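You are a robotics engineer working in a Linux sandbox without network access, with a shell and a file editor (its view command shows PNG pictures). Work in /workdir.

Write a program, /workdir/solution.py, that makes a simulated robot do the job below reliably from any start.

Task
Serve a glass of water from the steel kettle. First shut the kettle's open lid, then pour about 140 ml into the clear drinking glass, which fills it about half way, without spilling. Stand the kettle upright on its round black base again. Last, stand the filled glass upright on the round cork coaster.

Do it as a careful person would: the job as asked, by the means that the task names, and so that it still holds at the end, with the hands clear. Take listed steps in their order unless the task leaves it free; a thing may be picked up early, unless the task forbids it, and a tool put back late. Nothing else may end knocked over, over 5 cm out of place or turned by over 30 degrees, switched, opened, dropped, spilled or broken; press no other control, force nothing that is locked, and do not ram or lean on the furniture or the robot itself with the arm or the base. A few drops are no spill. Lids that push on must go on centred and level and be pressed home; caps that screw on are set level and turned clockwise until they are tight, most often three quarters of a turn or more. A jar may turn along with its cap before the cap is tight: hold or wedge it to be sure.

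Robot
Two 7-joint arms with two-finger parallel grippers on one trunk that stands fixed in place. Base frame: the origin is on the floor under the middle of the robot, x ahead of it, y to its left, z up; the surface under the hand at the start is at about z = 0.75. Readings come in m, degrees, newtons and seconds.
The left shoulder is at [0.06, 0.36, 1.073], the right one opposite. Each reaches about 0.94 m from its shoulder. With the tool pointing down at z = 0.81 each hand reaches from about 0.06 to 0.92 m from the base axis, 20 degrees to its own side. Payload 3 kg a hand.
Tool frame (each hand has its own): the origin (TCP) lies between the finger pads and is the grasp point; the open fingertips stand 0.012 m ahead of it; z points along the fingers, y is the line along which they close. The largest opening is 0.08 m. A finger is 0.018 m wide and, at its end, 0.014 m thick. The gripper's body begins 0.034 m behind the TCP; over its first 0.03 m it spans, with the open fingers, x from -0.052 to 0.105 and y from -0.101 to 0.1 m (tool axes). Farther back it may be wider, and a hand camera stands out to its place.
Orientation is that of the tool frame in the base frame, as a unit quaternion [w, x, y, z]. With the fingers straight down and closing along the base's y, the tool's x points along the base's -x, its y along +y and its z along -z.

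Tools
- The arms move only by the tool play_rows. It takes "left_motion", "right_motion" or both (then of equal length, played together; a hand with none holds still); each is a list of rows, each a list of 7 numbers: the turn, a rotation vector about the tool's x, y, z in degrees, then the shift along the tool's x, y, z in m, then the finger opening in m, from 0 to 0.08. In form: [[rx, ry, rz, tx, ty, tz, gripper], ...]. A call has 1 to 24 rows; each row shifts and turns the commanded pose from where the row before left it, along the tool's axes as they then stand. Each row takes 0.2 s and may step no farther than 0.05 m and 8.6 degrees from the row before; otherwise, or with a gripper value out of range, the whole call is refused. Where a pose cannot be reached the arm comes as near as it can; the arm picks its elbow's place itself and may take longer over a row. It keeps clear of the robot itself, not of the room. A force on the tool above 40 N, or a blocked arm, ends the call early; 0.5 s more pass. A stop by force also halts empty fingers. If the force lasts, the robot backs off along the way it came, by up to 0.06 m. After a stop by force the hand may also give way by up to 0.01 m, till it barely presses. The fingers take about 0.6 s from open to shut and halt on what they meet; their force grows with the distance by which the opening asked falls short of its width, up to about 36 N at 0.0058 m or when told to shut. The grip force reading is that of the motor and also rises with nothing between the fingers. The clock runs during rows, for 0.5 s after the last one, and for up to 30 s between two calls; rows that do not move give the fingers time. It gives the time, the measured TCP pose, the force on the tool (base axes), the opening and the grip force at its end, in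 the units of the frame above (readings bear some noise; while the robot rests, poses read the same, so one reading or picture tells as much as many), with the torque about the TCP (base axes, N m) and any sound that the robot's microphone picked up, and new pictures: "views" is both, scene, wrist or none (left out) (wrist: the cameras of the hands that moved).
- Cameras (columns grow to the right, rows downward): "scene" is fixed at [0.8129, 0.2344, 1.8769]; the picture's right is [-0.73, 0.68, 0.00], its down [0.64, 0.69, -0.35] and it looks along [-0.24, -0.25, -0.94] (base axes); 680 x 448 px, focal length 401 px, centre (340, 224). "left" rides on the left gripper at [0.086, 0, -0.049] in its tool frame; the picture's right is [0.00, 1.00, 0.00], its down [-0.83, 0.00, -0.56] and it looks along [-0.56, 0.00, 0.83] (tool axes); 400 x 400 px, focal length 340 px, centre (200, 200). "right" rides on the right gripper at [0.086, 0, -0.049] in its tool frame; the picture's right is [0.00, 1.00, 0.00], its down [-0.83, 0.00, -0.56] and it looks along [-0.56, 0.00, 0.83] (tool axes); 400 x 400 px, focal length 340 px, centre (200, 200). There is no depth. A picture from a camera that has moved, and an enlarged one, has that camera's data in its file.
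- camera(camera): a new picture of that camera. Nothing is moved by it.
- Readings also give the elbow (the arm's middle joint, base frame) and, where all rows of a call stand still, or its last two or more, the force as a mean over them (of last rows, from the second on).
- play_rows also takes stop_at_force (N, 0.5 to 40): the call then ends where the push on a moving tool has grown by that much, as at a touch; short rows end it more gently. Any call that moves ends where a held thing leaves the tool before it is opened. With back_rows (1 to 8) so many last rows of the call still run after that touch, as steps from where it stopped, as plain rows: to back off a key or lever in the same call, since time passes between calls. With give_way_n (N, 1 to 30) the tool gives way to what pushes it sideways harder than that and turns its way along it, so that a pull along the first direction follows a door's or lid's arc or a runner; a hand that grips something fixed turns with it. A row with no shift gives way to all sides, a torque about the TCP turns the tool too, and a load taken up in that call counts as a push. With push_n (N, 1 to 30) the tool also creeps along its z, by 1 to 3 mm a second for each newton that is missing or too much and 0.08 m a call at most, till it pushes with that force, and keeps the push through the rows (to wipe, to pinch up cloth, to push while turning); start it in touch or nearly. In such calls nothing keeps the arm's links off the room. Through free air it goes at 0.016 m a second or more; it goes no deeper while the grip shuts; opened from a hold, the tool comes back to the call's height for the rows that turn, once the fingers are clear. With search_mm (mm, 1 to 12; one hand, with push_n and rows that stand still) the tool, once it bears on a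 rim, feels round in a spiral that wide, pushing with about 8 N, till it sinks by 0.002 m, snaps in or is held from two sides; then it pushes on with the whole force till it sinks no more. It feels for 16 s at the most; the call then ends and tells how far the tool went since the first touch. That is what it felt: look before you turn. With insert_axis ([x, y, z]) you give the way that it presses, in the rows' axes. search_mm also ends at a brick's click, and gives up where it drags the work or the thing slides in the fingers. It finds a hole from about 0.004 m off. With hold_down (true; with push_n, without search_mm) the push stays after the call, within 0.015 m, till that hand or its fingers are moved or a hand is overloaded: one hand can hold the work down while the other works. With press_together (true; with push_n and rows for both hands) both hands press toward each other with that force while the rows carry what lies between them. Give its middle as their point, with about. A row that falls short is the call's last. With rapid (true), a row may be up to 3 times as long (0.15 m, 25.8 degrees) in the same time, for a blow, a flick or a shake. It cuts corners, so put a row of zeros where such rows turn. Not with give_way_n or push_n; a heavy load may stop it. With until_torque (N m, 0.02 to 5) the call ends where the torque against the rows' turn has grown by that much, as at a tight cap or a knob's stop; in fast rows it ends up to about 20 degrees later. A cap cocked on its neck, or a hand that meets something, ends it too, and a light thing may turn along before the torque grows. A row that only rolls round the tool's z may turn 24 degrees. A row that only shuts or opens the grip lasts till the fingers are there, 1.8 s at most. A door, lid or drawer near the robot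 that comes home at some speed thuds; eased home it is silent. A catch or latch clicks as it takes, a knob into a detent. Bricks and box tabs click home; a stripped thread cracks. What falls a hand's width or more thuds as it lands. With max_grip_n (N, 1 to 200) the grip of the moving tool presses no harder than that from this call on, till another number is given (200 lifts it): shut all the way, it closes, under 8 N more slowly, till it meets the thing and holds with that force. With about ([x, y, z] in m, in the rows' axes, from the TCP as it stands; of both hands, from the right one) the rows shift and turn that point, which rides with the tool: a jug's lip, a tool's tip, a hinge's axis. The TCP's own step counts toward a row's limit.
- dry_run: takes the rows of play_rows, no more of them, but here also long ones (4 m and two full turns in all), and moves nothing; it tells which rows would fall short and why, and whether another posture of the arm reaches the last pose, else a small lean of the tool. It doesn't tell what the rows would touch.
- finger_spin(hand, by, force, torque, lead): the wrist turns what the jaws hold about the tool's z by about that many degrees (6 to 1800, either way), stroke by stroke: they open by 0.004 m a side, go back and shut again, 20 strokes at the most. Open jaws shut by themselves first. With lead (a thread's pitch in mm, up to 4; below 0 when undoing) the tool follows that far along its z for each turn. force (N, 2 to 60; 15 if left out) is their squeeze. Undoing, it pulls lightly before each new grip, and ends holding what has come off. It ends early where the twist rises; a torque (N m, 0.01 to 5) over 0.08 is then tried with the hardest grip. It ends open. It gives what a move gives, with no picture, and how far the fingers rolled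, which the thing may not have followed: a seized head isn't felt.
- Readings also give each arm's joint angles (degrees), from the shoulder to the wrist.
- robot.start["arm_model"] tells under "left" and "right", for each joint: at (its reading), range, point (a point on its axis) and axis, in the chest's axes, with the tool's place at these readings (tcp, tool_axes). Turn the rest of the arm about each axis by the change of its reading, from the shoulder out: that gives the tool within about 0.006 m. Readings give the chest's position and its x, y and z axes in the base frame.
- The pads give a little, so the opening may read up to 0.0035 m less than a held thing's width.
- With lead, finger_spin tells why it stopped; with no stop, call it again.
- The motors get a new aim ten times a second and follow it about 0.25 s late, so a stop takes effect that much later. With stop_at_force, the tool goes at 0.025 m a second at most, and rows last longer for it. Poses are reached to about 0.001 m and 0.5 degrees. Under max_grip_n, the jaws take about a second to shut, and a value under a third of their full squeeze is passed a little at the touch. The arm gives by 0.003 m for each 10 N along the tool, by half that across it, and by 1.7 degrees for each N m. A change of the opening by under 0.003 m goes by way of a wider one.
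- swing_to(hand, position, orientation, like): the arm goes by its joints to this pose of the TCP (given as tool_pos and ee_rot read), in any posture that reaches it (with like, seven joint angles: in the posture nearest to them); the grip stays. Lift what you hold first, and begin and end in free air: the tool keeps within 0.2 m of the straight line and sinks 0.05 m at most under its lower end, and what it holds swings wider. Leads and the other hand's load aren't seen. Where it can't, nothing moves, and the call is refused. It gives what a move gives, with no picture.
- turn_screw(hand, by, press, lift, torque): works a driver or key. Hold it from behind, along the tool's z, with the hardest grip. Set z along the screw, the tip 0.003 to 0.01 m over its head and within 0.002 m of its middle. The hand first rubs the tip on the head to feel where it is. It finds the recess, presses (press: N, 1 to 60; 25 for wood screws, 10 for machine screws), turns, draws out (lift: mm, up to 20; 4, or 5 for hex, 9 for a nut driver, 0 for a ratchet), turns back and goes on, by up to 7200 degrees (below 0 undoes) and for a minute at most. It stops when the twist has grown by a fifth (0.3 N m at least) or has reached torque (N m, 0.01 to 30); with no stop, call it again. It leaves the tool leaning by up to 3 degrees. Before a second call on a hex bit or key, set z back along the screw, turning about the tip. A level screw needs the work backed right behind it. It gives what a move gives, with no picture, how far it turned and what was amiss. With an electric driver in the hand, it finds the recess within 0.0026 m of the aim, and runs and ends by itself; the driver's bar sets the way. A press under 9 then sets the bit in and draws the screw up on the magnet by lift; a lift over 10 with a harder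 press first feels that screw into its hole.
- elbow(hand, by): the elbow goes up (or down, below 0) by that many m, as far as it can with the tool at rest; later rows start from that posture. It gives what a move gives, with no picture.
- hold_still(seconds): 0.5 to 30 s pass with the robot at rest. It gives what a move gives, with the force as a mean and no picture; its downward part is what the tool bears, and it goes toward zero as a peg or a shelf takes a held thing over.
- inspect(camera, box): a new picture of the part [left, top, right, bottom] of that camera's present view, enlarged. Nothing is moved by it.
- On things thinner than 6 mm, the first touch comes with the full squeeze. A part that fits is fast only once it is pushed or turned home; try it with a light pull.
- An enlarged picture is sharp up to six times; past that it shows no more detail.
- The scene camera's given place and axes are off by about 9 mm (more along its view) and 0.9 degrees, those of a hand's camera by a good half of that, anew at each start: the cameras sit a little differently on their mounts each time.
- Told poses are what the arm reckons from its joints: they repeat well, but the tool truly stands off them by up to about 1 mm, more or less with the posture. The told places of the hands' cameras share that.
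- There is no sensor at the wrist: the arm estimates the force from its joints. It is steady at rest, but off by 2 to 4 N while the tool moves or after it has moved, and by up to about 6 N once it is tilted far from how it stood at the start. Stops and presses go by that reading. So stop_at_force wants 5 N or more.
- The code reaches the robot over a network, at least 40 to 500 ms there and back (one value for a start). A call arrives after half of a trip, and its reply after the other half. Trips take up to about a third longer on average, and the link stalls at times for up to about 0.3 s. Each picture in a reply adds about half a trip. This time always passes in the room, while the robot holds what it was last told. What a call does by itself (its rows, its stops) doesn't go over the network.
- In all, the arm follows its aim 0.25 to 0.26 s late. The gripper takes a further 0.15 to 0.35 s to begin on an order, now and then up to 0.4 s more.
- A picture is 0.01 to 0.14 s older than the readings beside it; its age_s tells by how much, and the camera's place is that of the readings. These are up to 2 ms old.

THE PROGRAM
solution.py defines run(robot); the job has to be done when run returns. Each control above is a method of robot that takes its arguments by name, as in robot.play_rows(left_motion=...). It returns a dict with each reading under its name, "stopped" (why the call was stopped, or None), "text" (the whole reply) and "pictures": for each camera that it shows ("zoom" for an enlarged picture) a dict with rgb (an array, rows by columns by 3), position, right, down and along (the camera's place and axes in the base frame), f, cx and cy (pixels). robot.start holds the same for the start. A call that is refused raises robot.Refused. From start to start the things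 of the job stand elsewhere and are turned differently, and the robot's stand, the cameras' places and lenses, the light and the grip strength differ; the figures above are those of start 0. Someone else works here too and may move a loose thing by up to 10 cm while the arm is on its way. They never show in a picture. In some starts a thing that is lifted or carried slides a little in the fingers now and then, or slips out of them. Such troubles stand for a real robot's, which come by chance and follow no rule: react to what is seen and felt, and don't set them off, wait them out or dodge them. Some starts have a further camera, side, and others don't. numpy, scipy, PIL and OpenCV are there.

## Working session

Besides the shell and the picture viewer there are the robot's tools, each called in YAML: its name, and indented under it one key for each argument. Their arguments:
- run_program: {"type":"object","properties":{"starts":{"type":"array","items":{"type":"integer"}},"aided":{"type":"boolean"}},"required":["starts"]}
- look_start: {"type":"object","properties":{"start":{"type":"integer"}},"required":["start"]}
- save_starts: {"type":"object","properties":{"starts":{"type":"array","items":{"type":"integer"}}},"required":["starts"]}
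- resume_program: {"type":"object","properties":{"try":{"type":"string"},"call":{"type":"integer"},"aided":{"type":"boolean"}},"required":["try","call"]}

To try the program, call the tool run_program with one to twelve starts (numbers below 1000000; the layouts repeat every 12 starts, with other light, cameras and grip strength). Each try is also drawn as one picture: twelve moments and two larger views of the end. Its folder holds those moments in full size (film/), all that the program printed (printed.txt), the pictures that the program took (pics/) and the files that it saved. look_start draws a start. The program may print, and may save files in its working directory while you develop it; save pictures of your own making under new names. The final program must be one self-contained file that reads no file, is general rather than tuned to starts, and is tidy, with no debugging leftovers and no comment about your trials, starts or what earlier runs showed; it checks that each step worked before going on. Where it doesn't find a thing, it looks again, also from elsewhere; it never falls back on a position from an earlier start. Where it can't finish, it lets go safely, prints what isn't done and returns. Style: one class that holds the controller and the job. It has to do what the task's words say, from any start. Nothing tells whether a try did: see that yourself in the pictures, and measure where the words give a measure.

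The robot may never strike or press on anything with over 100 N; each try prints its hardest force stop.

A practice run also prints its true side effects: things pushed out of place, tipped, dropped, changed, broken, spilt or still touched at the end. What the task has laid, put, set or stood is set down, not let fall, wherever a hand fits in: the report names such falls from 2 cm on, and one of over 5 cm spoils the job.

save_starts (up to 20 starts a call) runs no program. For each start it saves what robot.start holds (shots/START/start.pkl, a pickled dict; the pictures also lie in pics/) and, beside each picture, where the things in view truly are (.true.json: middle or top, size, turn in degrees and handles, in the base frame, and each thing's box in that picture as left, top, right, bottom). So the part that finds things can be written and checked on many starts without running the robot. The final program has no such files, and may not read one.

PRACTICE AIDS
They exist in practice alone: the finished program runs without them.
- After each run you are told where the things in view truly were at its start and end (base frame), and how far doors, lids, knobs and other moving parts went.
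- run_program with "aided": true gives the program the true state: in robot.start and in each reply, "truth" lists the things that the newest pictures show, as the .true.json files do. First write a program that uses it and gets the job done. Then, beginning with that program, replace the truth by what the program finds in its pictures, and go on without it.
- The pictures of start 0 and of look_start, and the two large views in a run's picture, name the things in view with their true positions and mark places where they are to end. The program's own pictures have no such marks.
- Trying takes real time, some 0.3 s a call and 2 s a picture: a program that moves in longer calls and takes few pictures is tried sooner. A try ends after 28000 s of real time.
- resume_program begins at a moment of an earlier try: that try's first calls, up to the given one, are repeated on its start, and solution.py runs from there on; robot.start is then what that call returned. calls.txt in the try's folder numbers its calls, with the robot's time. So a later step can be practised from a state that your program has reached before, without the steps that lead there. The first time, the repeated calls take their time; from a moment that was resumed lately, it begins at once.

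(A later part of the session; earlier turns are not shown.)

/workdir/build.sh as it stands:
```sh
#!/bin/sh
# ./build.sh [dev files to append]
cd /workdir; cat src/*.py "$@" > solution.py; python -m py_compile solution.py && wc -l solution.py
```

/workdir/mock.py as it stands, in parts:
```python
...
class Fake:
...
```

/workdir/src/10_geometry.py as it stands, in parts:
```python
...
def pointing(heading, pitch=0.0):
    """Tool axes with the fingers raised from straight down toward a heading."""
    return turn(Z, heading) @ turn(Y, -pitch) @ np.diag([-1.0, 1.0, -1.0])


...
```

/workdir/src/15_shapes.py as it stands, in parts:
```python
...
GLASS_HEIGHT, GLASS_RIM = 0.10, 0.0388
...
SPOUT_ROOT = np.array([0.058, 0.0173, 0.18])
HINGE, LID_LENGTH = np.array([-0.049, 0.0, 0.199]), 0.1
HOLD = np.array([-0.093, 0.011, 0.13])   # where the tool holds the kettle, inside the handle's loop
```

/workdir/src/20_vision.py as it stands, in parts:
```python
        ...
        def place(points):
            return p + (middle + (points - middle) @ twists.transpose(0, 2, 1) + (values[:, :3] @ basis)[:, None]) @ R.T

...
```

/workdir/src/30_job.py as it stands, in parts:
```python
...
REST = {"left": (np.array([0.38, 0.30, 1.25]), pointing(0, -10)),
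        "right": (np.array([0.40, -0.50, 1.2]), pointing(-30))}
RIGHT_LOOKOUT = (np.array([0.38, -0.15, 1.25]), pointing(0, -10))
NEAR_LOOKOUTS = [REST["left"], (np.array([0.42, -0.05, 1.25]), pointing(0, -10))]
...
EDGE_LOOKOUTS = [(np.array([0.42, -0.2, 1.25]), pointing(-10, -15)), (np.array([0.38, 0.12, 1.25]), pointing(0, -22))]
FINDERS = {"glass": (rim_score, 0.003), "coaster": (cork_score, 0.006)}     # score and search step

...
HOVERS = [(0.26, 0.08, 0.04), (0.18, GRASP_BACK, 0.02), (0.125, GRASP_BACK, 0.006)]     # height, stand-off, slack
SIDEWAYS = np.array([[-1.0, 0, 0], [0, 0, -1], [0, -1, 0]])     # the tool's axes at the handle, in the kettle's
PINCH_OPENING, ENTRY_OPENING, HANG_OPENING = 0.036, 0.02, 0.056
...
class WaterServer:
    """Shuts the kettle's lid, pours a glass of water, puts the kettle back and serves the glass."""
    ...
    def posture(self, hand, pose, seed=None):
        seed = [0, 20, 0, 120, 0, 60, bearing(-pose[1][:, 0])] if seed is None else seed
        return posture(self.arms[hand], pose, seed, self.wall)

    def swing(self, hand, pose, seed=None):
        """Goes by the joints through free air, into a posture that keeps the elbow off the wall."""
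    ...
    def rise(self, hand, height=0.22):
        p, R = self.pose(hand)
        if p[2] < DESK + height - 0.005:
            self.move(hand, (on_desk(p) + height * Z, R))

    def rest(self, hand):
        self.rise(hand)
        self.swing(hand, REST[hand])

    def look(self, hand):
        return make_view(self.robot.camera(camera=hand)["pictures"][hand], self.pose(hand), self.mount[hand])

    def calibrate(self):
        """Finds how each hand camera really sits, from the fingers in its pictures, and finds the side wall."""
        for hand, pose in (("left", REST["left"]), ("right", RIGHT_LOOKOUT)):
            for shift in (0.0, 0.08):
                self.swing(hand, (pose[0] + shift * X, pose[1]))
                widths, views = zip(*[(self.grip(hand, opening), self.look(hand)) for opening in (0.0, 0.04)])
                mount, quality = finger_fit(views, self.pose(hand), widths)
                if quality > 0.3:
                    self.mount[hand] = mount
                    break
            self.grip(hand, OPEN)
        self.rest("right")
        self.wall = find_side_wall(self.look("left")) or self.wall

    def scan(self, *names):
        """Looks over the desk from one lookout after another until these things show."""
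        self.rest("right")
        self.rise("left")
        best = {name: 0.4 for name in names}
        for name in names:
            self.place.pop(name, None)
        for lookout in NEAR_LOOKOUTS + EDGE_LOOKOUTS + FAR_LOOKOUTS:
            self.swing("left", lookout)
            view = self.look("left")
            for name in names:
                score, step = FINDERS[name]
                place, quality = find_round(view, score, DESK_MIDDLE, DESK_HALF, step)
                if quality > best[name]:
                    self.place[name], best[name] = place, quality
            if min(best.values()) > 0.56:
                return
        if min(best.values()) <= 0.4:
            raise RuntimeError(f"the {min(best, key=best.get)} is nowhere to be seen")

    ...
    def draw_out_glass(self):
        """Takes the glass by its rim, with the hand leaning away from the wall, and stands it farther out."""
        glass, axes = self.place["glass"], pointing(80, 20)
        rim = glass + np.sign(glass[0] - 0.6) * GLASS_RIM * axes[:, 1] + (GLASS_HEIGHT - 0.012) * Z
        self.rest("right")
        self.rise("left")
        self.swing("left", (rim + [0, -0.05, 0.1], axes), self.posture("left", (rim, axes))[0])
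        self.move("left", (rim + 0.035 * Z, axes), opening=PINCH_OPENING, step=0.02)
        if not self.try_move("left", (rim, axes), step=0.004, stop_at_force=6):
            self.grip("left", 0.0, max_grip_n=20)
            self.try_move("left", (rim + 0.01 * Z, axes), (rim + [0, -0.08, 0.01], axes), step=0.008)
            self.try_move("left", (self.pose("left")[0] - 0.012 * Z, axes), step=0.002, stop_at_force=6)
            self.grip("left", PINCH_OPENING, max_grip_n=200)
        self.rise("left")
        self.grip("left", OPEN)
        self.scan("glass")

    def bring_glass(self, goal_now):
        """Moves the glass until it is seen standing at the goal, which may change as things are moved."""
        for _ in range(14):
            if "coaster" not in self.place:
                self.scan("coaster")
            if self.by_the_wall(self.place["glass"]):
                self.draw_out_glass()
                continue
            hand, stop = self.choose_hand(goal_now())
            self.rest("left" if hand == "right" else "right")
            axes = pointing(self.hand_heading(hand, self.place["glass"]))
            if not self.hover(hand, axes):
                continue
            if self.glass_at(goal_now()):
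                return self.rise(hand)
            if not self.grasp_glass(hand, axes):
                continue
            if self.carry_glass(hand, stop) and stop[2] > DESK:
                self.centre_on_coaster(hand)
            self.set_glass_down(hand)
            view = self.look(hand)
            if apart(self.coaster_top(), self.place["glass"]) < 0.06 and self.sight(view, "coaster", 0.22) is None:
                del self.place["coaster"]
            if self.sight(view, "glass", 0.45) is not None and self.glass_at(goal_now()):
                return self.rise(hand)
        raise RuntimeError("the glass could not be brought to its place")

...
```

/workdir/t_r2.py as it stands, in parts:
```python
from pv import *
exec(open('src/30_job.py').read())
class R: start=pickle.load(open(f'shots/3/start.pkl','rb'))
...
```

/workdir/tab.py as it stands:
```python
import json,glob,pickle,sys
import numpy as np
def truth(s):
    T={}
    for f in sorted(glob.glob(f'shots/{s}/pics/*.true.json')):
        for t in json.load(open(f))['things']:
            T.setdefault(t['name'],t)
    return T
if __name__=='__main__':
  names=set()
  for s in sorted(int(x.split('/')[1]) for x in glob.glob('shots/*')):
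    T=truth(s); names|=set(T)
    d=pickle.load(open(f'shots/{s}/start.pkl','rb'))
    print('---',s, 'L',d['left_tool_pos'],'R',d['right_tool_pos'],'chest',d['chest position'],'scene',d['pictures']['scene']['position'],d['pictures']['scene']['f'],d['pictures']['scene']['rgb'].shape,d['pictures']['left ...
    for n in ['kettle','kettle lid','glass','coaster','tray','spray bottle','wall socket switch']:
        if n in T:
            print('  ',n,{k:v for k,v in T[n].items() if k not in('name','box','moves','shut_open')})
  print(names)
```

```bash
cd /workdir && cat src/20_vision.py src/22_finders.py src/23_glass.py src/24_kettle.py
```

```text
# ---------------------------------------------------------------- pictures

def make_view(picture, tool=None, mount=None):
    """A picture in log colours with its camera; mount corrects the camera's seat on the hand."""
    position = np.array(picture["position"], float)
    axes = np.array([picture["right"], picture["down"], picture["along"]], float).T
    if mount is not None:
        (p, R), (shift, twist) = tool, mount
        position = position + R @ shift
        axes = R @ twist @ R.T @ axes
    return {"log": np.log(picture["rgb"].astype(np.float32) + 8), "position": position, "axes": axes,
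            "f": picture["f"], "centre": np.array([picture["cx"], picture["cy"]], float), "blurs": {}}


def project(view, points):
    d = (points - view["position"]) @ view["axes"]
    return view["centre"] + view["f"] * d[..., :2] / np.maximum(d[..., 2:], 1e-4)


def in_picture(view, uv, margin=2):
    height, width = view["log"].shape[:2]
    return (uv.min(-1) > margin) & (uv[..., 0] < width - margin) & (uv[..., 1] < height - margin)


def colours(view, uv, blur):
    """Log colours at pixel positions, smoothed by blur pixels."""
    if blur not in view["blurs"]:
        view["blurs"][blur] = cv2.GaussianBlur(view["log"], (0, 0), blur)
    flat = np.clip(uv.reshape(-1, 2) - 0.5, -9, 9999).astype(np.float32)
    padded = np.resize(flat, (len(flat) // 256 + 1, 256, 2))
    got = cv2.remap(view["blurs"][blur], padded, None, cv2.INTER_LINEAR, borderMode=cv2.BORDER_REPLICATE)
    return got.reshape(-1, 3)[:len(flat)].reshape(uv.shape[:-1] + (3,))


def across(view, points, tangents):
    """Pixel positions of curve points and the unit normals of the curve in the picture."""
    uv = project(view, points)
    along = unit(project(view, points + 1e-4 * tangents) - uv)
    return uv, along[..., ::-1] * [1, -1]


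def edge_strength(view, points, tangents, blur, scale=0.15):
    """0..1 for each curve point: how clearly the colour steps across the curve."""
    uv, normal = across(view, points, tangents)
    reach = (0.5 + blur) * normal
    step = np.sqrt(((colours(view, uv + reach, blur) - colours(view, uv - reach, blur)) ** 2).mean(-1))
    return step / (step + scale) * in_picture(view, uv)


def finger_fit(view_list, tool, openings):
    """Correction (shift, twist) of a hand camera, from its pictures of the fingers at known openings."""
    p, R = tool
    tip, side = FINGER_TIP
    rise, run = np.linspace(tip - 0.009, tip - 0.0015, 8), np.linspace(0.002, 0.013, 8)
    middle = np.array([side, 0, tip - 0.004])
    camera = R.T @ (view_list[0]["position"] - p)
    sight = unit(middle - camera)
    basis = np.array([Y, np.cross(sight, Y), sight])

    def score(values, blur):
        values = np.atleast_2d(values)
        twists = Rotation.from_rotvec(values[:, 3:] * sight).as_matrix()

        def place(points):
            return p + (middle + (points - middle) @ twists.transpose(0, 2, 1) + (values[:, :3] @ basis)[:, None]) @ R.T

        total = 0
        for view, opening in zip(view_list, openings):
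            for sign in (-1, 1):
                def line(offset, height):
                    offset, height = np.broadcast_arrays(offset, height)
                    return place(np.stack([side + 0 * offset, sign * (opening / 2 + offset), height], 1))

                gap = 0.0003 * (0.5 + blur)
                light, dark = (colours(view, project(view, line(PAD_THICKNESS + g, rise)), blur).mean(-1)
                               for g in (gap, -gap))
                step = light - dark
                total = total + 2 * (step / (abs(step) + 0.4)).mean(-1)
                total = total + 1.5 * edge_strength(view, line(run, tip), R @ Y, blur, 0.25).mean(-1)
                total = total + 0.5 * edge_strength(view, line(FINGER_THICKNESS, rise), R @ Z, blur, 0.25).mean(-1)
        return total / (8 * len(view_list))

    trials = grid(span(0.011, 0.0007), span(0.011, 0.0007), span(0.012, 0.002), [0.0])
    best = trials[np.argmax(score(trials, 2.0))]
    for blur in (2.0, 0.8):
        best, quality = climb(lambda v: score(v, blur)[0], best, [0.0004, 0.0004, 0.001, 0.008])
    twist = Rotation.from_rotvec(-best[3] * sight).as_matrix()
    return (middle + twist @ (camera - middle - best[:3] @ basis) - camera, twist), quality


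def rim_score(view, places, blur, count=40):
    """0..1 for each place on the desk: how clearly a glass's rim shows above it as a thin line."""
    points, tangents = ring(GLASS_RIM, GLASS_HEIGHT, count)
    points = places[:, None] + points
    uv, normal = across(view, points, tangents)
    thickness = 0.0018 * view["f"] / np.linalg.norm(places + GLASS_HEIGHT * Z - view["position"], axis=-1)
    reach = (thickness[:, None, None] + 1.3 * blur) * normal
    on, inner, outer = (colours(view, uv + k * reach, blur).mean(-1) for k in (0, -1, 1))
    dark = np.maximum(0, np.minimum(inner, outer) - on)
    light = np.maximum(0, on - np.maximum(inner, outer))
    line = dark + 0.3 * light
    return (line / (line + 0.05) * in_picture(view, uv)).mean(-1)


def cork_score(view, places, blur, count=32):
    """0..1 for each place on the desk: how clearly a cork disc lies there."""
    points, tangents = ring(COASTER_RADIUS, COASTER_HEIGHT, count)
    uv, normal = across(view, places[:, None] + points, tangents)
    middle = project(view, places + COASTER_HEIGHT * Z)[:, None]
    normal = normal * np.sign(((uv - middle) * normal).sum(-1, keepdims=True))
    inner, outer = (colours(view, uv + k * (1 + blur) * normal, blur) for k in (-1, 1))
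    step = np.maximum(0, (inner - outer) @ [1.3, 0, -0.8])
    fill = colours(view, (uv + middle) / 2, blur)
    cork = (fill @ [1, -2, 1] < 0.3) & (fill @ [1, 0, -1] > 0.2)
    return (step / (step + 0.25) * in_picture(view, uv) * cork).mean(-1)


def find_round(view, score, near, half, step):
    """The place within half of near, and level with it, that a score function rates best, and that score."""
    places = near + grid(span(half[0], step), span(half[1], step), [0.0])
    places = places[in_picture(view, project(view, places + 0.05 * Z), -40)]
    if not len(places):
        return near, 0.0
    blur = round(max(1.0, 0.4 * step * view["f"] / max(0.1, view["position"][2] - DESK - 0.05)), 1)
    rough = np.concatenate([score(view, part, blur, 20) for part in np.array_split(places, len(places) // 5000 + 1)])
    found = []
    for _ in range(5):
        start = places[np.argmax(rough)]
        rough[np.linalg.norm(places - start, axis=1) < 0.012] = 0
        found.append(climb(lambda p: score(view, np.array([[*p, near[2]]]), 0.8)[0], start[:2], [step / 2] * 2))
    place, quality = max(found, key=lambda f: f[1])
    return np.array([*place, near[2]]), quality


def wall_score(view, places, blur):
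    """0..1 for each place: how clearly the two sides of a glass standing there show, lighter inside."""
    heights = np.linspace(0.012, GLASS_HEIGHT - 0.004, 20)
    total = count = 0
    for side in (-1, 1):
        points, tangents = silhouette((view["position"] - places)[:, None], heights,
                                      GLASS_FOOT + GLASS_TAPER * heights, np.full(20, GLASS_TAPER), side)
        uv, normal = across(view, places[:, None] + points, tangents)
        inner, outer = (colours(view, uv + k * side * (0.5 + blur) * normal, blur).mean(-1) for k in (1, -1))
        step, seen = np.maximum(0, inner - outer), in_picture(view, uv)
        total, count = total + (step / (step + 0.08) * seen).sum(-1), count + seen.sum(-1)
    return total / np.maximum(count, 16)


def side_score(view, places, blur):
    return (wall_score(view, places, blur) + rim_score(view, places, blur)) / 2


def glass_shows(view, glass):
    """Whether an enlarged side view shows the glass at this place."""
    return side_score(view, glass[None], 1.5)[0] > 0.3


def aim_at_glass(view, glass):
    """Camera axes that put the glass of a side view at its known place, and how well it shows there."""
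    def turned(angles):
        return dict(view, axes=view["axes"] @ Rotation.from_rotvec([*angles, 0]).as_matrix())

    angles = max(grid(span(0.03, 0.003), span(0.03, 0.003)), key=lambda a: side_score(turned(a), glass[None], 1.8)[0])
    angles, quality = climb(lambda a: side_score(turned(a), glass[None], 1.0)[0], angles, [0.001, 0.001])
    return turned(angles)["axes"], quality


def water_volume(level):
    """Millilitres in the glass at a level above the desk."""
    low, high = GLASS_FOOT - GLASS_WALL + GLASS_TAPER * np.array([GLASS_FLOOR, level])
    return 1e6 * np.pi / 3 * (level - GLASS_FLOOR) * (low ** 2 + low * high + high ** 2)


def water_in(view, empty, glass):
    """Millilitres in the glass, from how high its far wall shows lighter and bluer than when it was empty."""
    levels = np.arange(0.0, GLASS_HEIGHT - 0.003, 0.00025)
    out = radial(np.radians(bearing(glass - view["position"]) + np.linspace(-55, 55, 31)))
    uv = project(view, glass + (GLASS_FOOT - GLASS_WALL + GLASS_TAPER * levels)[:, None, None] * out
                 + levels[:, None, None] * Z)
    gain = np.median((colours(view, uv, 1.2) - colours(empty, uv, 1.2)) @ [-0.8, 0.3, 1.5], axis=1)
    gain = median_filter(gain - np.median(gain[levels > 0.08]), 33, mode="nearest")
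    if gain.max() < 0.13:
        return 0.0
    return max(0.0, water_volume(levels[gain > max(0.1, 0.35 * gain.max())].max()))


def kettle_outline(eyes, seated):
    """Edges of the kettle as seen from eyes (n, 1, 3), in its own axes: (kind, points, tangents, weights) a part."""
    heights = np.linspace(BODY[0, 0], BODY[0, -1], 14)
    radii, slopes = (CubicSpline(*BODY)(heights, order) for order in (0, 1))
    line = CubicSpline(np.linspace(0, 1, len(HANDLE)), np.insert(HANDLE, 1, 0, axis=1))
    middle, along = line(np.linspace(0, 1, 22)), unit(line(np.linspace(0, 1, 22), 1))
    thick, wide = HANDLE_SECTION[0] * np.cross(along, Y), HANDLE_SECTION[1] * Y
    sideways = np.cross(along, middle - eyes)
    share = unit(np.stack([(sideways * thick).sum(-1), sideways @ wide], -1))
    parts = []
    for sign in (-1, 1):
        points, tangents = silhouette(eyes, heights, radii, slopes, sign)
        parts.append(("step", points, tangents, points[..., 0] > -0.65 * radii))
        parts.append(("dark", middle + sign * (share[..., :1] * thick + share[..., 1:] * wide), -sign * along, 1))
        root = SPOUT_ROOT * [1, sign, 1]
        parts.append(("light", np.linspace(LIP, root, 8), (root - LIP)[None], (eyes[..., 0] > -0.15) & (eyes[..., 2] > 0.22)))
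    out = radial(np.arctan2(eyes[..., 1], eyes[..., 0]) + np.linspace(-1.2, 1.2, 16))
    for (radius, height), sign in [(MOUTH, 1), (FOOT, -1)] + seated * [(BASE, 1)]:
        parts.append(("dark", radius * out + height * Z, sign * np.cross(Z, out), out[..., 0] > -0.85))
    return parts


def kettle_score(view, places, axes, blur, seated=True):
    """0..1 for each place (n, 3) of a kettle with these axes: how well its edges show."""
    total = count = 0
    outward = np.swapaxes(axes, -1, -2)
    for kind, points, tangents, weights in kettle_outline((view["position"] - places)[:, None] @ axes, seated):
        uv, normal = across(view, places[:, None] + points @ outward, tangents @ outward)
        one, other = (colours(view, uv + k * (0.5 + blur) * normal, blur) for k in (1, -1))
        if kind == "step":
            step = np.sqrt(((one - other) ** 2).mean(-1))
        elif kind == "dark":
            step = np.maximum(0, (other - one).mean(-1))
        else:
            step = np.maximum(0, (2 * colours(view, uv, blur) - one - other).mean(-1))
        total = total + (weights * step / (step + 0.3) * in_picture(view, uv)).sum(-1)
        count = count + (weights + 0 * step).sum(-1)
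    return total / count


def find_kettle(view, near, half, headings):
    """Place on the desk and heading of the standing kettle that fit a picture best, and how well."""
    step = 0.006 if max(half) > 0.05 else 0.003
    places = on_desk(near) + grid(span(half[0], step), span(half[1], step), [0.0])
    places = places[in_picture(view, project(view, places + 0.1 * Z))]
    if not len(places):
        return on_desk(near), headings[0], 0.0
    blur = round(0.45 * step * view["f"] / np.linalg.norm(view["position"] - on_desk(near)), 1)
    rough = kettle_score(view, places, turn(Z, np.mean(headings)), blur)
    found = []
    for _ in range(3):
        place = places[np.argmax(rough)]
        rough[np.linalg.norm(places - place, axis=1) < 0.02] = 0
        heading = max(headings, key=lambda h: kettle_score(view, place[None], turn(Z, h), blur)[0])
        found.append(refine_kettle([view], place, heading, (blur, 1.0)))
    return max(found, key=lambda f: f[2])


def refine_kettle(views, place, heading, blurs=(2.5, 1.0)):
    values = [place[0], place[1], heading]
    for blur in blurs:
        values, quality = climb(
            lambda v: np.mean([kettle_score(view, on_desk(v)[None], turn(Z, v[2]), blur)[0] for view in views]),
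            values, [0.002, 0.002, 2.0])
    return on_desk(values), values[2], quality


def refine_held(view, place, axes):
    """Pose of the carried kettle near an expected one, and how well it fits; it swings about its handle."""
    pivot = place + axes @ HOLD
    spread = np.array([0.003, 0.004, 0.003, 0.08, 0.06, 0.12])
    dice = np.random.default_rng(0)

    def poses(values):
        turned = axes @ Rotation.from_rotvec(values[:, 3:]).as_matrix()
        return pivot + values[:, :3] @ axes.T - turned @ HOLD, turned

    values = dice.normal(size=(1500, 6)) * spread * [0.4, 0.4, 0.4, 0.7, 1, 1]
    for blur in (3.0, 3.0, 2.0, 2.0, 1.5, 1.5, 1.0, 1.0, 1.0):
        quality = kettle_score(view, *poses(values), blur, False)
        best = values[np.argsort(0.003 * ((values / spread) ** 2).sum(1) - quality)[:25]]
        values = np.vstack([best, best[dice.integers(10, size=250)]
                            + 0.6 * (best[dice.integers(25, size=250)] - best[dice.integers(25, size=250)])
                            + 0.01 * blur * spread * dice.normal(size=(250, 6))])
    (place,), (axes,) = poses(best[:1])
    return place, axes, quality.max()


def lid_angle(view, place, axes):
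    """Degrees by which the lid stands open, 0 if no raised lid shows; the view must be from the kettle's side."""
    def darkness(angle):
        frame = axes @ turn(Y, -angle)
        line = place + axes @ HINGE + np.linspace(0.055, 0.085, 8)[:, None] * frame[:, 0]
        on, over, under = (colours(view, project(view, line + offset * frame[:, 2]), 2.0).mean(-1)
                           for offset in (-0.002, 0.022, -0.04))
        return np.median(np.minimum(over, under) - on)

    angle = max(range(45, 100, 3), key=darkness)
    return angle if darkness(angle) > 0.25 else 0


def base_score(view, places, blur, count=32):
    """0..1 for each place on the desk: how clearly the near half of the kettle's black base shows."""
    eyes = (view["position"] - places)[:, None]
    out = radial(np.arctan2(eyes[..., 1], eyes[..., 0]) + np.linspace(-1.6, 1.6, count))
    uv, normal = across(view, places[:, None] + BASE[0] * out + BASE[1] * Z, np.cross(Z, out))
    inner, outer = (colours(view, uv + k * (1 + blur) * normal, blur).mean(-1) for k in (1, -1))
    step = np.maximum(0, outer - inner)
    return (step / (step + 0.3) * in_picture(view, uv)).mean(-1)


def find_side_wall(view):
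    """y of the foot of a light wall to the left of the desk, or None."""
    ys = np.arange(0.3, 0.8, 0.002)
    uv = project(view, grid(ys, np.linspace(0.4, 0.7, 25), [DESK])[:, [1, 0, 2]].reshape(len(ys), -1, 3))
    blue = colours(view, uv, 1.0)[..., 2]
    steps = np.median((blue[4:] - blue[:-4]) * in_picture(view, uv[4:]), axis=1)
    return ys[2 + np.argmax(steps)] if steps.max() > 0.3 else None
```

```bash
cd /workdir && cat mock.py sweep.py dev/trace.py
```

```text
"""Kinematic stand-in with truthful finders: checks the controller's logic only."""
import pickle,sys,glob,numpy as np,os
G={}
for f in sorted(glob.glob('/workdir/src/*.py')): exec(compile(open(f).read(),f,'exec'),G)
globals().update(G)
from tab import truth
class Refused(Exception): pass
class Fake:
    Refused=Refused
    def __init__(s,n,events=()):
        s.start=pickle.load(open(f'/workdir/shots/{n}/start.pkl','rb')); T=truth(n); s.events=dict(events)
        xy=lambda t:on_desk(t.get('centre',t.get('top')))
        s.glass,s.coaster=xy(T['glass']),xy(T['coaster']); s.base=xy(T['kettle'])+[0.0015,0.0272,0]; s.k=(s.base.copy(),turn(Z,87)); s.lid=80; s.ml=0
        s.P={h:(np.array(s.start[h+'_tool_pos']),matrix_of(s.start[h+'_ee_rot'])) for h in REST}; s.w={h:0.08 for h in REST}
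        s.A={h:arm_model(s.start,h) for h in REST}; s.q={h:s.A[h]['at'] for h in REST}; s.gh=None; s.kh=None; s.t=0; s.tk=0; s.calls=0; s.pics=0; s.ext=-1; s.log=[]
    def fire(s,e):
        if e in s.events: s.events.pop(e)(s); s.log.append('event '+e); return True
    def reply(s,stopped=None,text=''):
        o={'t':s.t,'stopped':stopped,'text':text}; s.calls+=1
        for h in REST:
            o[h+'_tool_pos']=s.P[h][0].tolist(); o[h+'_ee_rot']=np.roll(Rotation.from_matrix(s.P[h][1]).as_quat(),1).tolist(); o[h+'_grip_width']=s.w[h]; o[h+'_joint angles']=list(s.q[h])
            o[h+'_force']=[0,0,-10 if h=='right' and s.kh and s.k[0][2]>DESK+0.003 else 0]; o[h+'_ft_torque']=[0,0,0]
        return o
    def play_rows(s,left_motion=None,right_motion=None,stop_at_force=None,**kw):
        h='left' if left_motion else 'right'; rows=left_motion or right_motion; assert len(rows)<=24; text=''; s.t+=0.8; s.tk+=0.8*bool(s.kh)
        for r in rows:
            assert np.linalg.norm(r[:3])<=8.6 and np.linalg.norm(r[3:6])<=0.05 and 0<=r[6]<=0.08
            p,R=s.P[h]; p,R=p+R@r[3:6],R@Rotation.from_rotvec(r[:3],degrees=True).as_matrix(); s.t+=0.2; s.tk+=0.2*bool(s.kh)
            q=inverse(s.A[h],(p,R),s.q[h])
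            if q is None: s.log.append(f'unreachable {h} {p.round(3)}'); continue
            s.q[h]=q; s.P[h]=p,R; s.w[h]=r[6]
            if h=='left': s.ext=max(s.ext,leftmost(s.A[h],q)-s.base[1]-0.515)
            if np.linalg.norm(p-s.glass-0.05*Z)<0.16: s.fire('near glass')
            if s.gh==h and np.linalg.norm(p-s.coaster)<0.14: s.fire('near coaster')
            if h=='left' and np.linalg.norm(p-s.k[0]-0.25*Z)<0.04 and s.lid: s.lid=0; text='heard: click'
            if np.linalg.norm(p-s.glass-0.071*Z)<0.008 and r[6]<0.07 and not s.gh: s.gh=h; s.go=s.glass-p
            if abs(apart(p,s.glass)-GLASS_RIM)<0.006 and abs(p[2]-DESK-0.088)<0.004 and r[6]<0.001 and not s.gh and not getattr(s,'pin',None): s.pin=(s.glass-p,); s.log.append('pinch')
            if getattr(s,'pin',None):
                if r[6]>0.02: s.pin=None; s.glass[2]=DESK
                else: s.glass=p+s.pin[0]
            if s.gh==h:
                if r[6]>0.07: s.gh=None; s.glass[2]=DESK+0.006*(apart(s.glass,s.coaster)<0.05)
                else:
                    s.w[h]=0.075; d=apart(s.glass,p+s.go); s.glass=p+s.go
                    if d>0.01 and s.fire('carry full' if s.ml else 'carry'): s.gh=None; s.glass[2]=DESK; s.w[h]=0; return s.reply('dropped')
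            if h=='right':
                if not s.kh and r[6]>0.05 and np.linalg.norm(p-s.k[0]-s.k[1]@HOLD)<0.008 and not s.fire('miss handle'): s.kh=(R.T@(s.k[0]-p),R.T@s.k[1])
                if s.kh and r[6]<0.03: s.kh=None; s.k=(on_desk(s.k[0]),s.k[1])
                if s.kh:
                    s.k=(p+R@s.kh[0],R@s.kh[1]); tilt=np.degrees(np.arccos(min(1,s.k[1][2,2])))
                    if tilt>10: s.fire('tilting')
                    if s.ml>40: s.fire('pouring')
                    s.ml=max(s.ml,s.ml+0.3*(17*(tilt-71.5)-s.ml))
                    if stop_at_force and s.k[0][2]<DESK-0.001: return s.reply('force')
        return s.reply(None,text)
    def swing_to(s,hand,position,orientation,like):
        if hand=='left': s.ext=max([s.ext]+[leftmost(s.A[hand],q)-s.base[1]-0.515 for q in np.linspace(s.q[hand],like,12)])
        s.t+=1+abs(np.array(like)-s.q[hand]).max()/40
        s.P[hand]=np.array(position),matrix_of(orientation); s.q[hand]=np.array(like); return s.reply()
    def camera(s,camera):
        p,R=s.P[camera]; s.pics+=1; s.t+=0.5; s.tk+=0.5*bool(s.kh)
        return {'pictures':{camera:dict(rgb=np.zeros((400,400,3),np.uint8),position=p+R@CAMERA,right=R@Y,down=R@[-.83,0,-.56],along=R@[-.56,0,.83],f=340,cx=200,cy=200)}}
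    def inspect(s,camera,box): return {'pictures':{'zoom':s.camera(camera)['pictures'][camera]}}
def go(n,events=(),verbose=False):
    r=Fake(n,events)
    def vis(v,p): return in_picture(v,project(v,p),25)
    def fr(v,score,near,half,step):
        p,h={'rim_score':(r.glass,0.09),'cork_score':(r.coaster,0),'base_score':(r.base,0)}[score.__name__]
        ok=vis(v,p+h*Z) or (score.__name__=='rim_score' and vis(v,p+0.04*Z) and np.linalg.norm(v['position']-p)<0.24)
        return (np.array([*p[:2],near[2]]),0.7) if ok and (abs(p-near)[:2]<half).all() else (near,0.1)
    G.update(find_round=fr,find_kettle=lambda v,near,half,hs:(on_desk(r.k[0]),bearing(r.k[1][:,0]),0.65),refine_kettle=lambda *a:(on_desk(r.k[0]),bearing(r.k[1][:,0]),0.5),
        refine_held=lambda *a:(*r.k,0.4),finger_fit=lambda *a:((np.zeros(3),np.eye(3)),0.4),find_side_wall=lambda v:r.base[1]+0.515,lid_angle=lambda *a:r.lid,
        water_in=lambda *a:r.ml,aim_at_glass=lambda v,g:(v['axes'],0.6 if apart(g,r.glass)<0.01 else 0.3),side_score=lambda v,g,b:np.array([0.6 if apart(g[0],r.glass)<0.01 else 0.2]))
    if verbose is None:
        import io,contextlib
        f=io.StringIO()
        with contextlib.redirect_stdout(f): G['run'](r)
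        return r,f.getvalue()
    G['run'](r)
    print('   start',n,'t %.0f kettle t %.0f calls %d pics %d'%(r.t,r.tk,r.calls,r.pics),'ml %.0f glass off %.3f kettle off %.3f wall margin %.3f'%(r.ml,apart(r.glass,r.coaster),apart(r.k[0],r.base),-r.ext),r.log[:5])
def shift(name,d): return lambda s:setattr(s,name,getattr(s,name)+[*d,0])
if __name__=='__main__':
    for n in range(12): go(n)
    print('--- events')
    none=lambda s:None
    for n,e in((0,{'near glass':shift('glass',(0.03,0.08))}),(7,{'near coaster':shift('coaster',(0.05,-0.08))}),(3,{'near coaster':shift('coaster',(-0.03,0.09))}),(4,{'carry':none,'carry full':none}),(5,{'tilting':shift('glass',(-0.05,0.03))}),(6,{'pouring':shift('glass',(-0.05,-0.03))}),(2,{'miss handle':none})): go(n,e)
from mock import *
from multiprocessing import Pool
def one(a):
    n,name,h,d=a; f=Fake(n); p=getattr(f,name)+d*toward(h); wall=f.base[1]+.515
    if p[1]>wall-0.045 or p[0]<f.base[0]-0.56+0.04 or apart(p,f.base)<0.13 or apart(p,f.glass if name=='coaster' else f.coaster)<0.095: return
    if f.base[0]-0.29<p[0] and f.base[1]-0.35<p[1]<f.base[1]-0.05: return
    r,txt=go(n,{'near '+name:shift(name,(d*toward(h))[:2])},None)
    if 'Served' not in txt or -r.ext<0.02 or any('unreach' in l for l in r.log) or 'pinch' in r.log: return n,name,p[:2].round(3),'gap %.3f'%(wall-p[1]),'margin %.3f t %.0f'%(-r.ext,r.t),txt.split('\n')[0],r.log[1:3]
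if __name__=='__main__':
    with Pool(2) as P:
        for o in P.imap(one,[(n,name,h,0.1) for name in sys.argv[1:] for n in range(12) for h in range(0,360,45)]):
            if o: print(*o)


# ================= development wrapper
import pickle as _pk, sys as _sys, time as _time, traceback as _tb
_LOG=[]; _D=[]; _TXT=[]; _T0=_time.time(); _NOW={'t':0,'truth':{}}
def _say(*a):
    _TXT.append('%6.1f '%_NOW['t']+' '.join(str(x) for x in a))
def _who():
    f=_sys._getframe(2); n=[]
    while f:
        if 'self' in f.f_locals and type(f.f_locals['self']).__name__=='WaterServer' and not f.f_code.co_name.startswith('<'): n.append(f.f_code.co_name)
        f=f.f_back
    return '/'.join(x for x in n[::-1] if x not in('run','try_move','move','look','fill_glass'))
def _f(x):
    if isinstance(x,dict): return '{}'
    if isinstance(x,(tuple,list)): return '('+' '.join(_f(y) for y in x)+')'
    if isinstance(x,np.ndarray) and x.shape==(3,3): return 'ypr'+str(Rotation.from_matrix(x).as_euler('ZYX',degrees=True).round(1))
    if isinstance(x,np.ndarray): return str(x.round(4))
    if isinstance(x,(float,np.floating)): return '%.3f'%x
    return str(x)
class _R:
    def __init__(s,r): s._r=r; s.start=r.start; s.Refused=r.Refused; s.n=0
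    def __getattr__(s,name):
        def call(**kw):
            who=_who(); s.n+=1
            try: o=getattr(s._r,name)(**kw)
            except Exception as e: _say('REFUSED',name,who,e); raise
            _NOW['t']=o.get('t',_NOW['t']); rd={k:v for k,v in o.items() if k not in('pictures','truth','arm_model')}
            _LOG.append(dict(rd,call=name,who=who,kw=kw,n=s.n,real=_time.time()-_T0))
            if 'left_tool_pos' in o: _NOW['read']=rd
            if name in('camera','inspect'):
                cam='zoom' if name=='inspect' else kw['camera']; pic=dict(o['pictures'][cam]); pic['rgb']=cv2.imencode('.png',pic['rgb'])[1]
                _D.append(dict(tag=who,cam=cam,pic=pic,truth=o.get('truth'),read=_NOW.get('read'),n=s.n))
                tt=''
                for t in o.get('truth') or []:
                    if t['name'] in('glass','coaster','kettle') and 'centre' in t:
                        v=(tuple(t.get('centre',t.get('top'))),t.get('tilt'),t['yaw'] if t['name']=='kettle' else None)
                        if _NOW['truth'].get(t['name'])!=v: tt+=' TRUE %s %s'%(t['name'],v)
                        _NOW['truth'][t['name']]=v
                _say('#%d pic%d'%(s.n,len(_D)-1),cam,who,tt)
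            else:
                h=kw.get('hand') or ('left' if 'left_motion' in kw else 'right')
                _say('#%d'%s.n,name[:5],h[0],who,o[h+'_tool_pos'],'F',o[h+'_force'],'w',o[h+'_grip_width'],('STOP '+str(o['stopped'])) if o['stopped'] else '',*[l for l in o['text'].splitlines() if 'heard' in l])
            return o
        return call
def _spy(name):
    fn=globals()[name]
    def g(*a,**k):
        r=fn(*a,**k)
        if _sys._getframe(1).f_code.co_name!='find_kettle': _say('     ',name,a[1].__name__ if name=='find_round' else '',_f(r))
        return r
    globals()[name]=g
for _n in('refine_kettle','find_round','find_kettle','refine_held','finger_fit','find_side_wall','lid_angle','water_in','aim_at_glass'): _spy(_n)
def run(robot):
    w=WaterServer(_R(robot))
    try: w.run()
    except Exception: _say(_tb.format_exc()); print(_tb.format_exc())
    finally:
        _pk.dump(_D,open('data.pkl','wb')); _pk.dump(_LOG,open('log.pkl','wb')); _pk.dump({'mount':w.mount,'arms':w.arms,'wall':w.wall},open('state.pkl','wb'))
        open('trace.txt','w').write('\n'.join(_TXT)+'\n'); print('t',_NOW['t'],'real',round(_time.time()-_T0))
```

```bash
cd /workdir && python - <<'E'
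import re
s=open('src/30_job.py').read()
old=s[s.index('RIGHT_LOOKOUT = '):s.index('FINDERS = ')]
new='''OTHER = {"left": "right", "right": "left"}
NEAR_LOOKOUTS = [REST["left"], (np.array([0.42, -0.05, 1.25]), pointing(0, -10))]
FAR_LOOKOUTS = [(np.array([0.52, 0.25, 1.25]), pointing(-20, 5)), (np.array([0.50, 0.05, 1.25]), pointing(0, 5)),
                (np.array([0.50, 0.25, 1.22]), pointing(15, 0)), (np.array([0.48, -0.05, 1.25]), pointing(-25, 0))]
EDGE_LOOKOUT = (np.array([0.38, 0.12, 1.25]), pointing(0, -22))
RIGHT_LOOKOUT = (np.array([0.38, -0.15, 1.25]), pointing(0, -10))
LOOKOUTS = [("left", pose) for pose in NEAR_LOOKOUTS + [EDGE_LOOKOUT] + FAR_LOOKOUTS]
LOOKOUTS.insert(2, ("right", RIGHT_LOOKOUT))
'''
s=s.replace(old,new)
s=s.replace('''        self.rest("right")
        self.rise("left")
        best = {name: 0.4 for name in names}
        for name in names:
            self.place.pop(name, None)
        for lookout in NEAR_LOOKOUTS + EDGE_LOOKOUTS + FAR_LOOKOUTS:
            self.swing("left", lookout)
            view = self.look("left")
''','''        best = {name: 0.4 for name in names}
        for name in names:
            self.place.pop(name, None)
        for hand, lookout in LOOKOUTS:
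            self.rest(OTHER[hand])
            self.rise(hand)
            self.swing(hand, lookout)
            view = self.look(hand)
''')
s=s.replace('self.rest("left" if hand == "right" else "right")','self.rest(OTHER[hand])')
open('src/30_job.py','w').write(s)
E
cat > t_reach.py <<'E'
from mock import *
for n in range(20):
    f=Fake(n); w=WaterServer(f); w.wall=f.base[1]+.515
    print(n,[ '%.1f'%w.posture(h,p)[1] for h,p in LOOKOUTS+[('right',REST['right'])]], np.round(f.start['chest position'],3), np.round(f.start['chest axes'][0],3))
E
python t_reach.py
```

```text
0 ['0.0', '0.0', '0.0', '0.0', '0.0', '0.0', '0.0', '0.0', '0.0'] [-0.     0.     1.073] [ 1. -0.  0.]
1 ['0.1', '0.0', '0.0', '0.0', '0.1', '0.0', '0.1', '0.0', '0.0'] [-0.     0.     1.073] [ 1. -0.  0.]
2 ['0.0', '0.0', '0.0', '0.0', '0.0', '0.0', '0.0', '0.0', '0.0'] [0.    0.    1.073] [1. 0. 0.]
3 ['0.1', '0.0', '0.0', '0.0', '0.1', '0.0', '0.1', '0.0', '0.0'] [ 0.    -0.     1.073] [ 1. -0.  0.]
4 ['0.1', '0.0', '0.0', '0.0', '0.1', '0.0', '0.1', '0.0', '0.0'] [0.    0.    1.073] [ 1. -0.  0.]
5 ['0.1', '0.0', '0.0', '0.0', '0.1', '0.0', '0.1', '0.0', '0.0'] [ 0.    -0.     1.073] [ 1. -0.  0.]
6 ['0.1', '0.0', '0.0', '0.0', '0.1', '0.0', '0.1', '0.0', '0.0'] [-0.     0.     1.073] [ 1. -0.  0.]
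7 ['0.1', '0.0', '0.0', '0.0', '0.1', '0.0', '0.1', '0.0', '0.0'] [-0.    -0.     1.073] [ 1. -0.  0.]
8 ['0.1', '0.0', '0.0', '0.0', '0.1', '0.0', '0.1', '0.0', '0.0'] [-0.    -0.     1.073] [ 1. -0.  0.]
9 ['0.1', '0.0', '0.0', '0.0', '0.1', '0.0', '0.1', '0.0', '0.0'] [-0.     0.     1.073] [ 1. -0.  0.]
10 ['0.1', '0.0', '0.0', '0.0', '0.1', '0.0', '0.1', '0.0', '0.0'] [-0.     0.     1.073] [1. 0. 0.]
11 ['0.1', '0.0', '0.0', '0.0', '0.1', '0.0', '0.1', '0.0', '0.0'] [-0.     0.     1.073] [ 1. -0.  0.]
12 ['0.0', '0.0', '0.0', '0.0', '0.0', '0.0', '0.0', '0.0', '0.0'] [0.    0.    1.073] [ 1. -0.  0.]
13 ['0.1', '0.0', '0.0', '0.0', '0.1', '0.0', '0.1', '0.0', '0.0'] [ 0.    -0.     1.073] [ 1. -0.  0.]
14 ['0.0', '0.0', '0.0', '0.0', '0.0', '0.0', '0.0', '0.0', '0.0'] [-0.     0.     1.073] [ 1. -0.  0.]
15 ['0.1', '0.0', '0.0', '0.0', '0.1', '0.0', '0.1', '0.0', '0.0'] [-0.    -0.     1.073] [ 1. -0.  0.]
16 ['0.1', '0.0', '0.0', '0.0', '0.1', '0.0', '0.1', '0.0', '0.0'] [-0.    -0.     1.073] [1. 0. 0.]
17 ['0.1', '0.0', '0.0', '0.0', '0.1', '0.0', '0.1', '0.0', '0.0'] [ 0.    -0.     1.073] [ 1. -0.  0.]
18 ['0.1', '0.0', '0.0', '0.0', '0.1', '0.0', '0.1', '0.0', '0.0'] [0.    0.    1.073] [ 1. -0.  0.]
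19 ['0.1', '0.0', '0.0', '0.0', '0.1', '0.0', '0.1', '0.0', '0.0'] [ 0.    -0.     1.073] [ 1. -0.  0.]
```

```bash
cd /workdir && python - <<'E'
s=open('src/30_job.py').read()
s=s.replace('''        glass, axes = self.place["glass"], pointing(80, 20)
        rim = glass + np.sign(glass[0] - 0.6) * GLASS_RIM * axes[:, 1] + (GLASS_HEIGHT - 0.012) * Z
''','''        middle = self.place["glass"] + (GLASS_HEIGHT - 0.012) * Z
        pinches = [(middle + np.sign(middle[0] - 0.6) * GLASS_RIM * axes[:, 1], axes) for axes in PINCH_AXES]
        rim, axes = min(pinches, key=lambda pose: self.posture("left", pose)[1])
''')
s=s.replace('''SIDEWAYS = ''','''PINCH_AXES = [pointing(80, 20), pointing(90, 20), pointing(90, 15), pointing(90, 10)]
SIDEWAYS = ''',1)
open('src/30_job.py','w').write(s)
s=open('src/15_shapes.py').read()
s=s.replace("HINGE, LID_LENGTH = np.array([-0.049, 0.0, 0.199]), 0.1","HINGE = np.array([-0.049, 0.0, 0.199])")
open('src/15_shapes.py','w').write(s)
E
time python mock.py; time python sweep.py glass coaster
```

```text
Served about 140 ml.
   start 0 t 185 kettle t 51 calls 95 pics 44 ml 140 glass off 0.000 kettle off 0.000 wall margin 0.082 []
Served about 140 ml.
   start 1 t 181 kettle t 51 calls 93 pics 43 ml 140 glass off 0.000 kettle off 0.000 wall margin 0.044 []
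Served about 140 ml.
   start 2 t 175 kettle t 51 calls 88 pics 42 ml 140 glass off 0.000 kettle off 0.000 wall margin 0.076 []
Served about 140 ml.
   start 3 t 179 kettle t 51 calls 91 pics 42 ml 140 glass off 0.000 kettle off 0.000 wall margin 0.034 []
Served about 140 ml.
   start 4 t 183 kettle t 51 calls 92 pics 44 ml 140 glass off 0.000 kettle off 0.000 wall margin 0.058 []
Served about 140 ml.
   start 5 t 189 kettle t 51 calls 96 pics 44 ml 140 glass off 0.000 kettle off 0.000 wall margin 0.058 []
Served about 140 ml.
   start 6 t 188 kettle t 51 calls 95 pics 44 ml 140 glass off 0.000 kettle off 0.000 wall margin 0.054 []
Served about 140 ml.
   start 7 t 187 kettle t 51 calls 95 pics 44 ml 140 glass off 0.000 kettle off 0.000 wall margin 0.059 []
Served about 140 ml.
   start 8 t 183 kettle t 51 calls 94 pics 44 ml 140 glass off 0.000 kettle off 0.000 wall margin 0.059 []
Served about 140 ml.
   start 9 t 174 kettle t 51 calls 89 pics 42 ml 140 glass off 0.000 kettle off 0.000 wall margin 0.059 []
Served about 140 ml.
   start 10 t 179 kettle t 51 calls 94 pics 42 ml 140 glass off 0.000 kettle off 0.000 wall margin 0.049 []
Served about 140 ml.
   start 11 t 178 kettle t 51 calls 90 pics 42 ml 140 glass off 0.000 kettle off 0.000 wall margin 0.052 []
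--- events
Served about 140 ml.
   start 0 t 213 kettle t 51 calls 108 pics 47 ml 140 glass off 0.000 kettle off 0.000 wall margin 0.079 ['event near glass', 'pinch']
Served about 140 ml.
   start 7 t 216 kettle t 51 calls 112 pics 49 ml 140 glass off 0.007 kettle off 0.000 wall margin 0.059 ['event near coaster']
Served about 140 ml.
   start 3 t 211 kettle t 51 calls 108 pics 48 ml 140 glass off 0.007 kettle off 0.000 wall margin 0.034 ['event near coaster']
Served about 140 ml.
   start 4 t 217 kettle t 51 calls 114 pics 52 ml 140 glass off 0.000 kettle off 0.000 wall margin 0.058 ['event carry', 'event carry full']
Served about 140 ml.
   start 5 t 248 kettle t 71 calls 121 pics 54 ml 140 glass off 0.000 kettle off 0.000 wall margin 0.055 ['event tilting']
Served about 140 ml.
   start 6 t 291 kettle t 96 calls 144 pics 69 ml 140 glass off 0.000 kettle off 0.000 wall margin 0.054 ['event pouring']
Served about 140 ml.
   start 2 t 175 kettle t 51 calls 88 pics 42 ml 140 glass off 0.000 kettle off 0.000 wall margin 0.076 ['event miss handle']
0 glass [0.826 0.451] gap 0.149 margin 0.080 t 213 Served about 140 ml. ['pinch']
0 glass [0.755 0.48 ] gap 0.120 margin 0.075 t 215 Served about 140 ml. ['pinch']
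0 glass [0.684 0.451] gap 0.149 margin 0.075 t 210 Served about 140 ml. ['pinch']
2 glass [0.677 0.441] gap 0.159 margin 0.076 t 203 Served about 140 ml. ['pinch']
2 glass [0.648 0.512] gap 0.088 margin 0.071 t 203 Served about 140 ml. ['pinch']
2 glass [0.577 0.541] gap 0.059 margin 0.050 t 203 Served about 140 ml. ['pinch']
2 glass [0.506 0.512] gap 0.088 margin 0.068 t 204 Served about 140 ml. ['pinch']
3 glass [0.574 0.469] gap 0.081 margin 0.044 t 203 Served about 140 ml. ['pinch']
3 glass [0.503 0.498] gap 0.052 margin 0.008 t 207 Served about 140 ml. ['pinch']
3 glass [0.432 0.469] gap 0.081 margin 0.036 t 208 Served about 140 ml. ['pinch']
4 glass [0.36  0.268] gap 0.282 margin 0.058 t 191 Served about 140 ml. ['unreachable left [0.36  0.268 0.826]', 'unreachable left [0.36  0.268 0.826]']
8 glass [0.826 0.371] gap 0.179 margin 0.059 t 211 Served about 140 ml. ['pinch']
8 glass [0.755 0.4  ] gap 0.150 margin 0.058 t 214 Served about 140 ml. ['pinch']
8 glass [0.684 0.371] gap 0.179 margin 0.059 t 209 Served about 140 ml. ['pinch']
9 glass [0.712 0.369] gap 0.181 margin 0.059 t 204 Served about 140 ml. ['pinch']
11 glass [0.739 0.432] gap 0.118 margin 0.052 t 207 Served about 140 ml. ['pinch']
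11 glass [0.71  0.503] gap 0.047 margin 0.038 t 223 Served about 140 ml. ['pinch', 'pinch']
11 glass [0.568 0.503] gap 0.047 margin 0.038 t 205 Served about 140 ml. ['pinch']
11 glass [0.71  0.361] gap 0.189 margin 0.052 t 200 Served about 140 ml. ['pinch']
real	0m19.528s
user	0m19.017s
sys	0m0.598s

real	1m32.484s
user	2m57.919s
sys	0m4.960s
```

```bash
cd /workdir && ./build.sh dev/trace.py
```

```text
1181 solution.py
```

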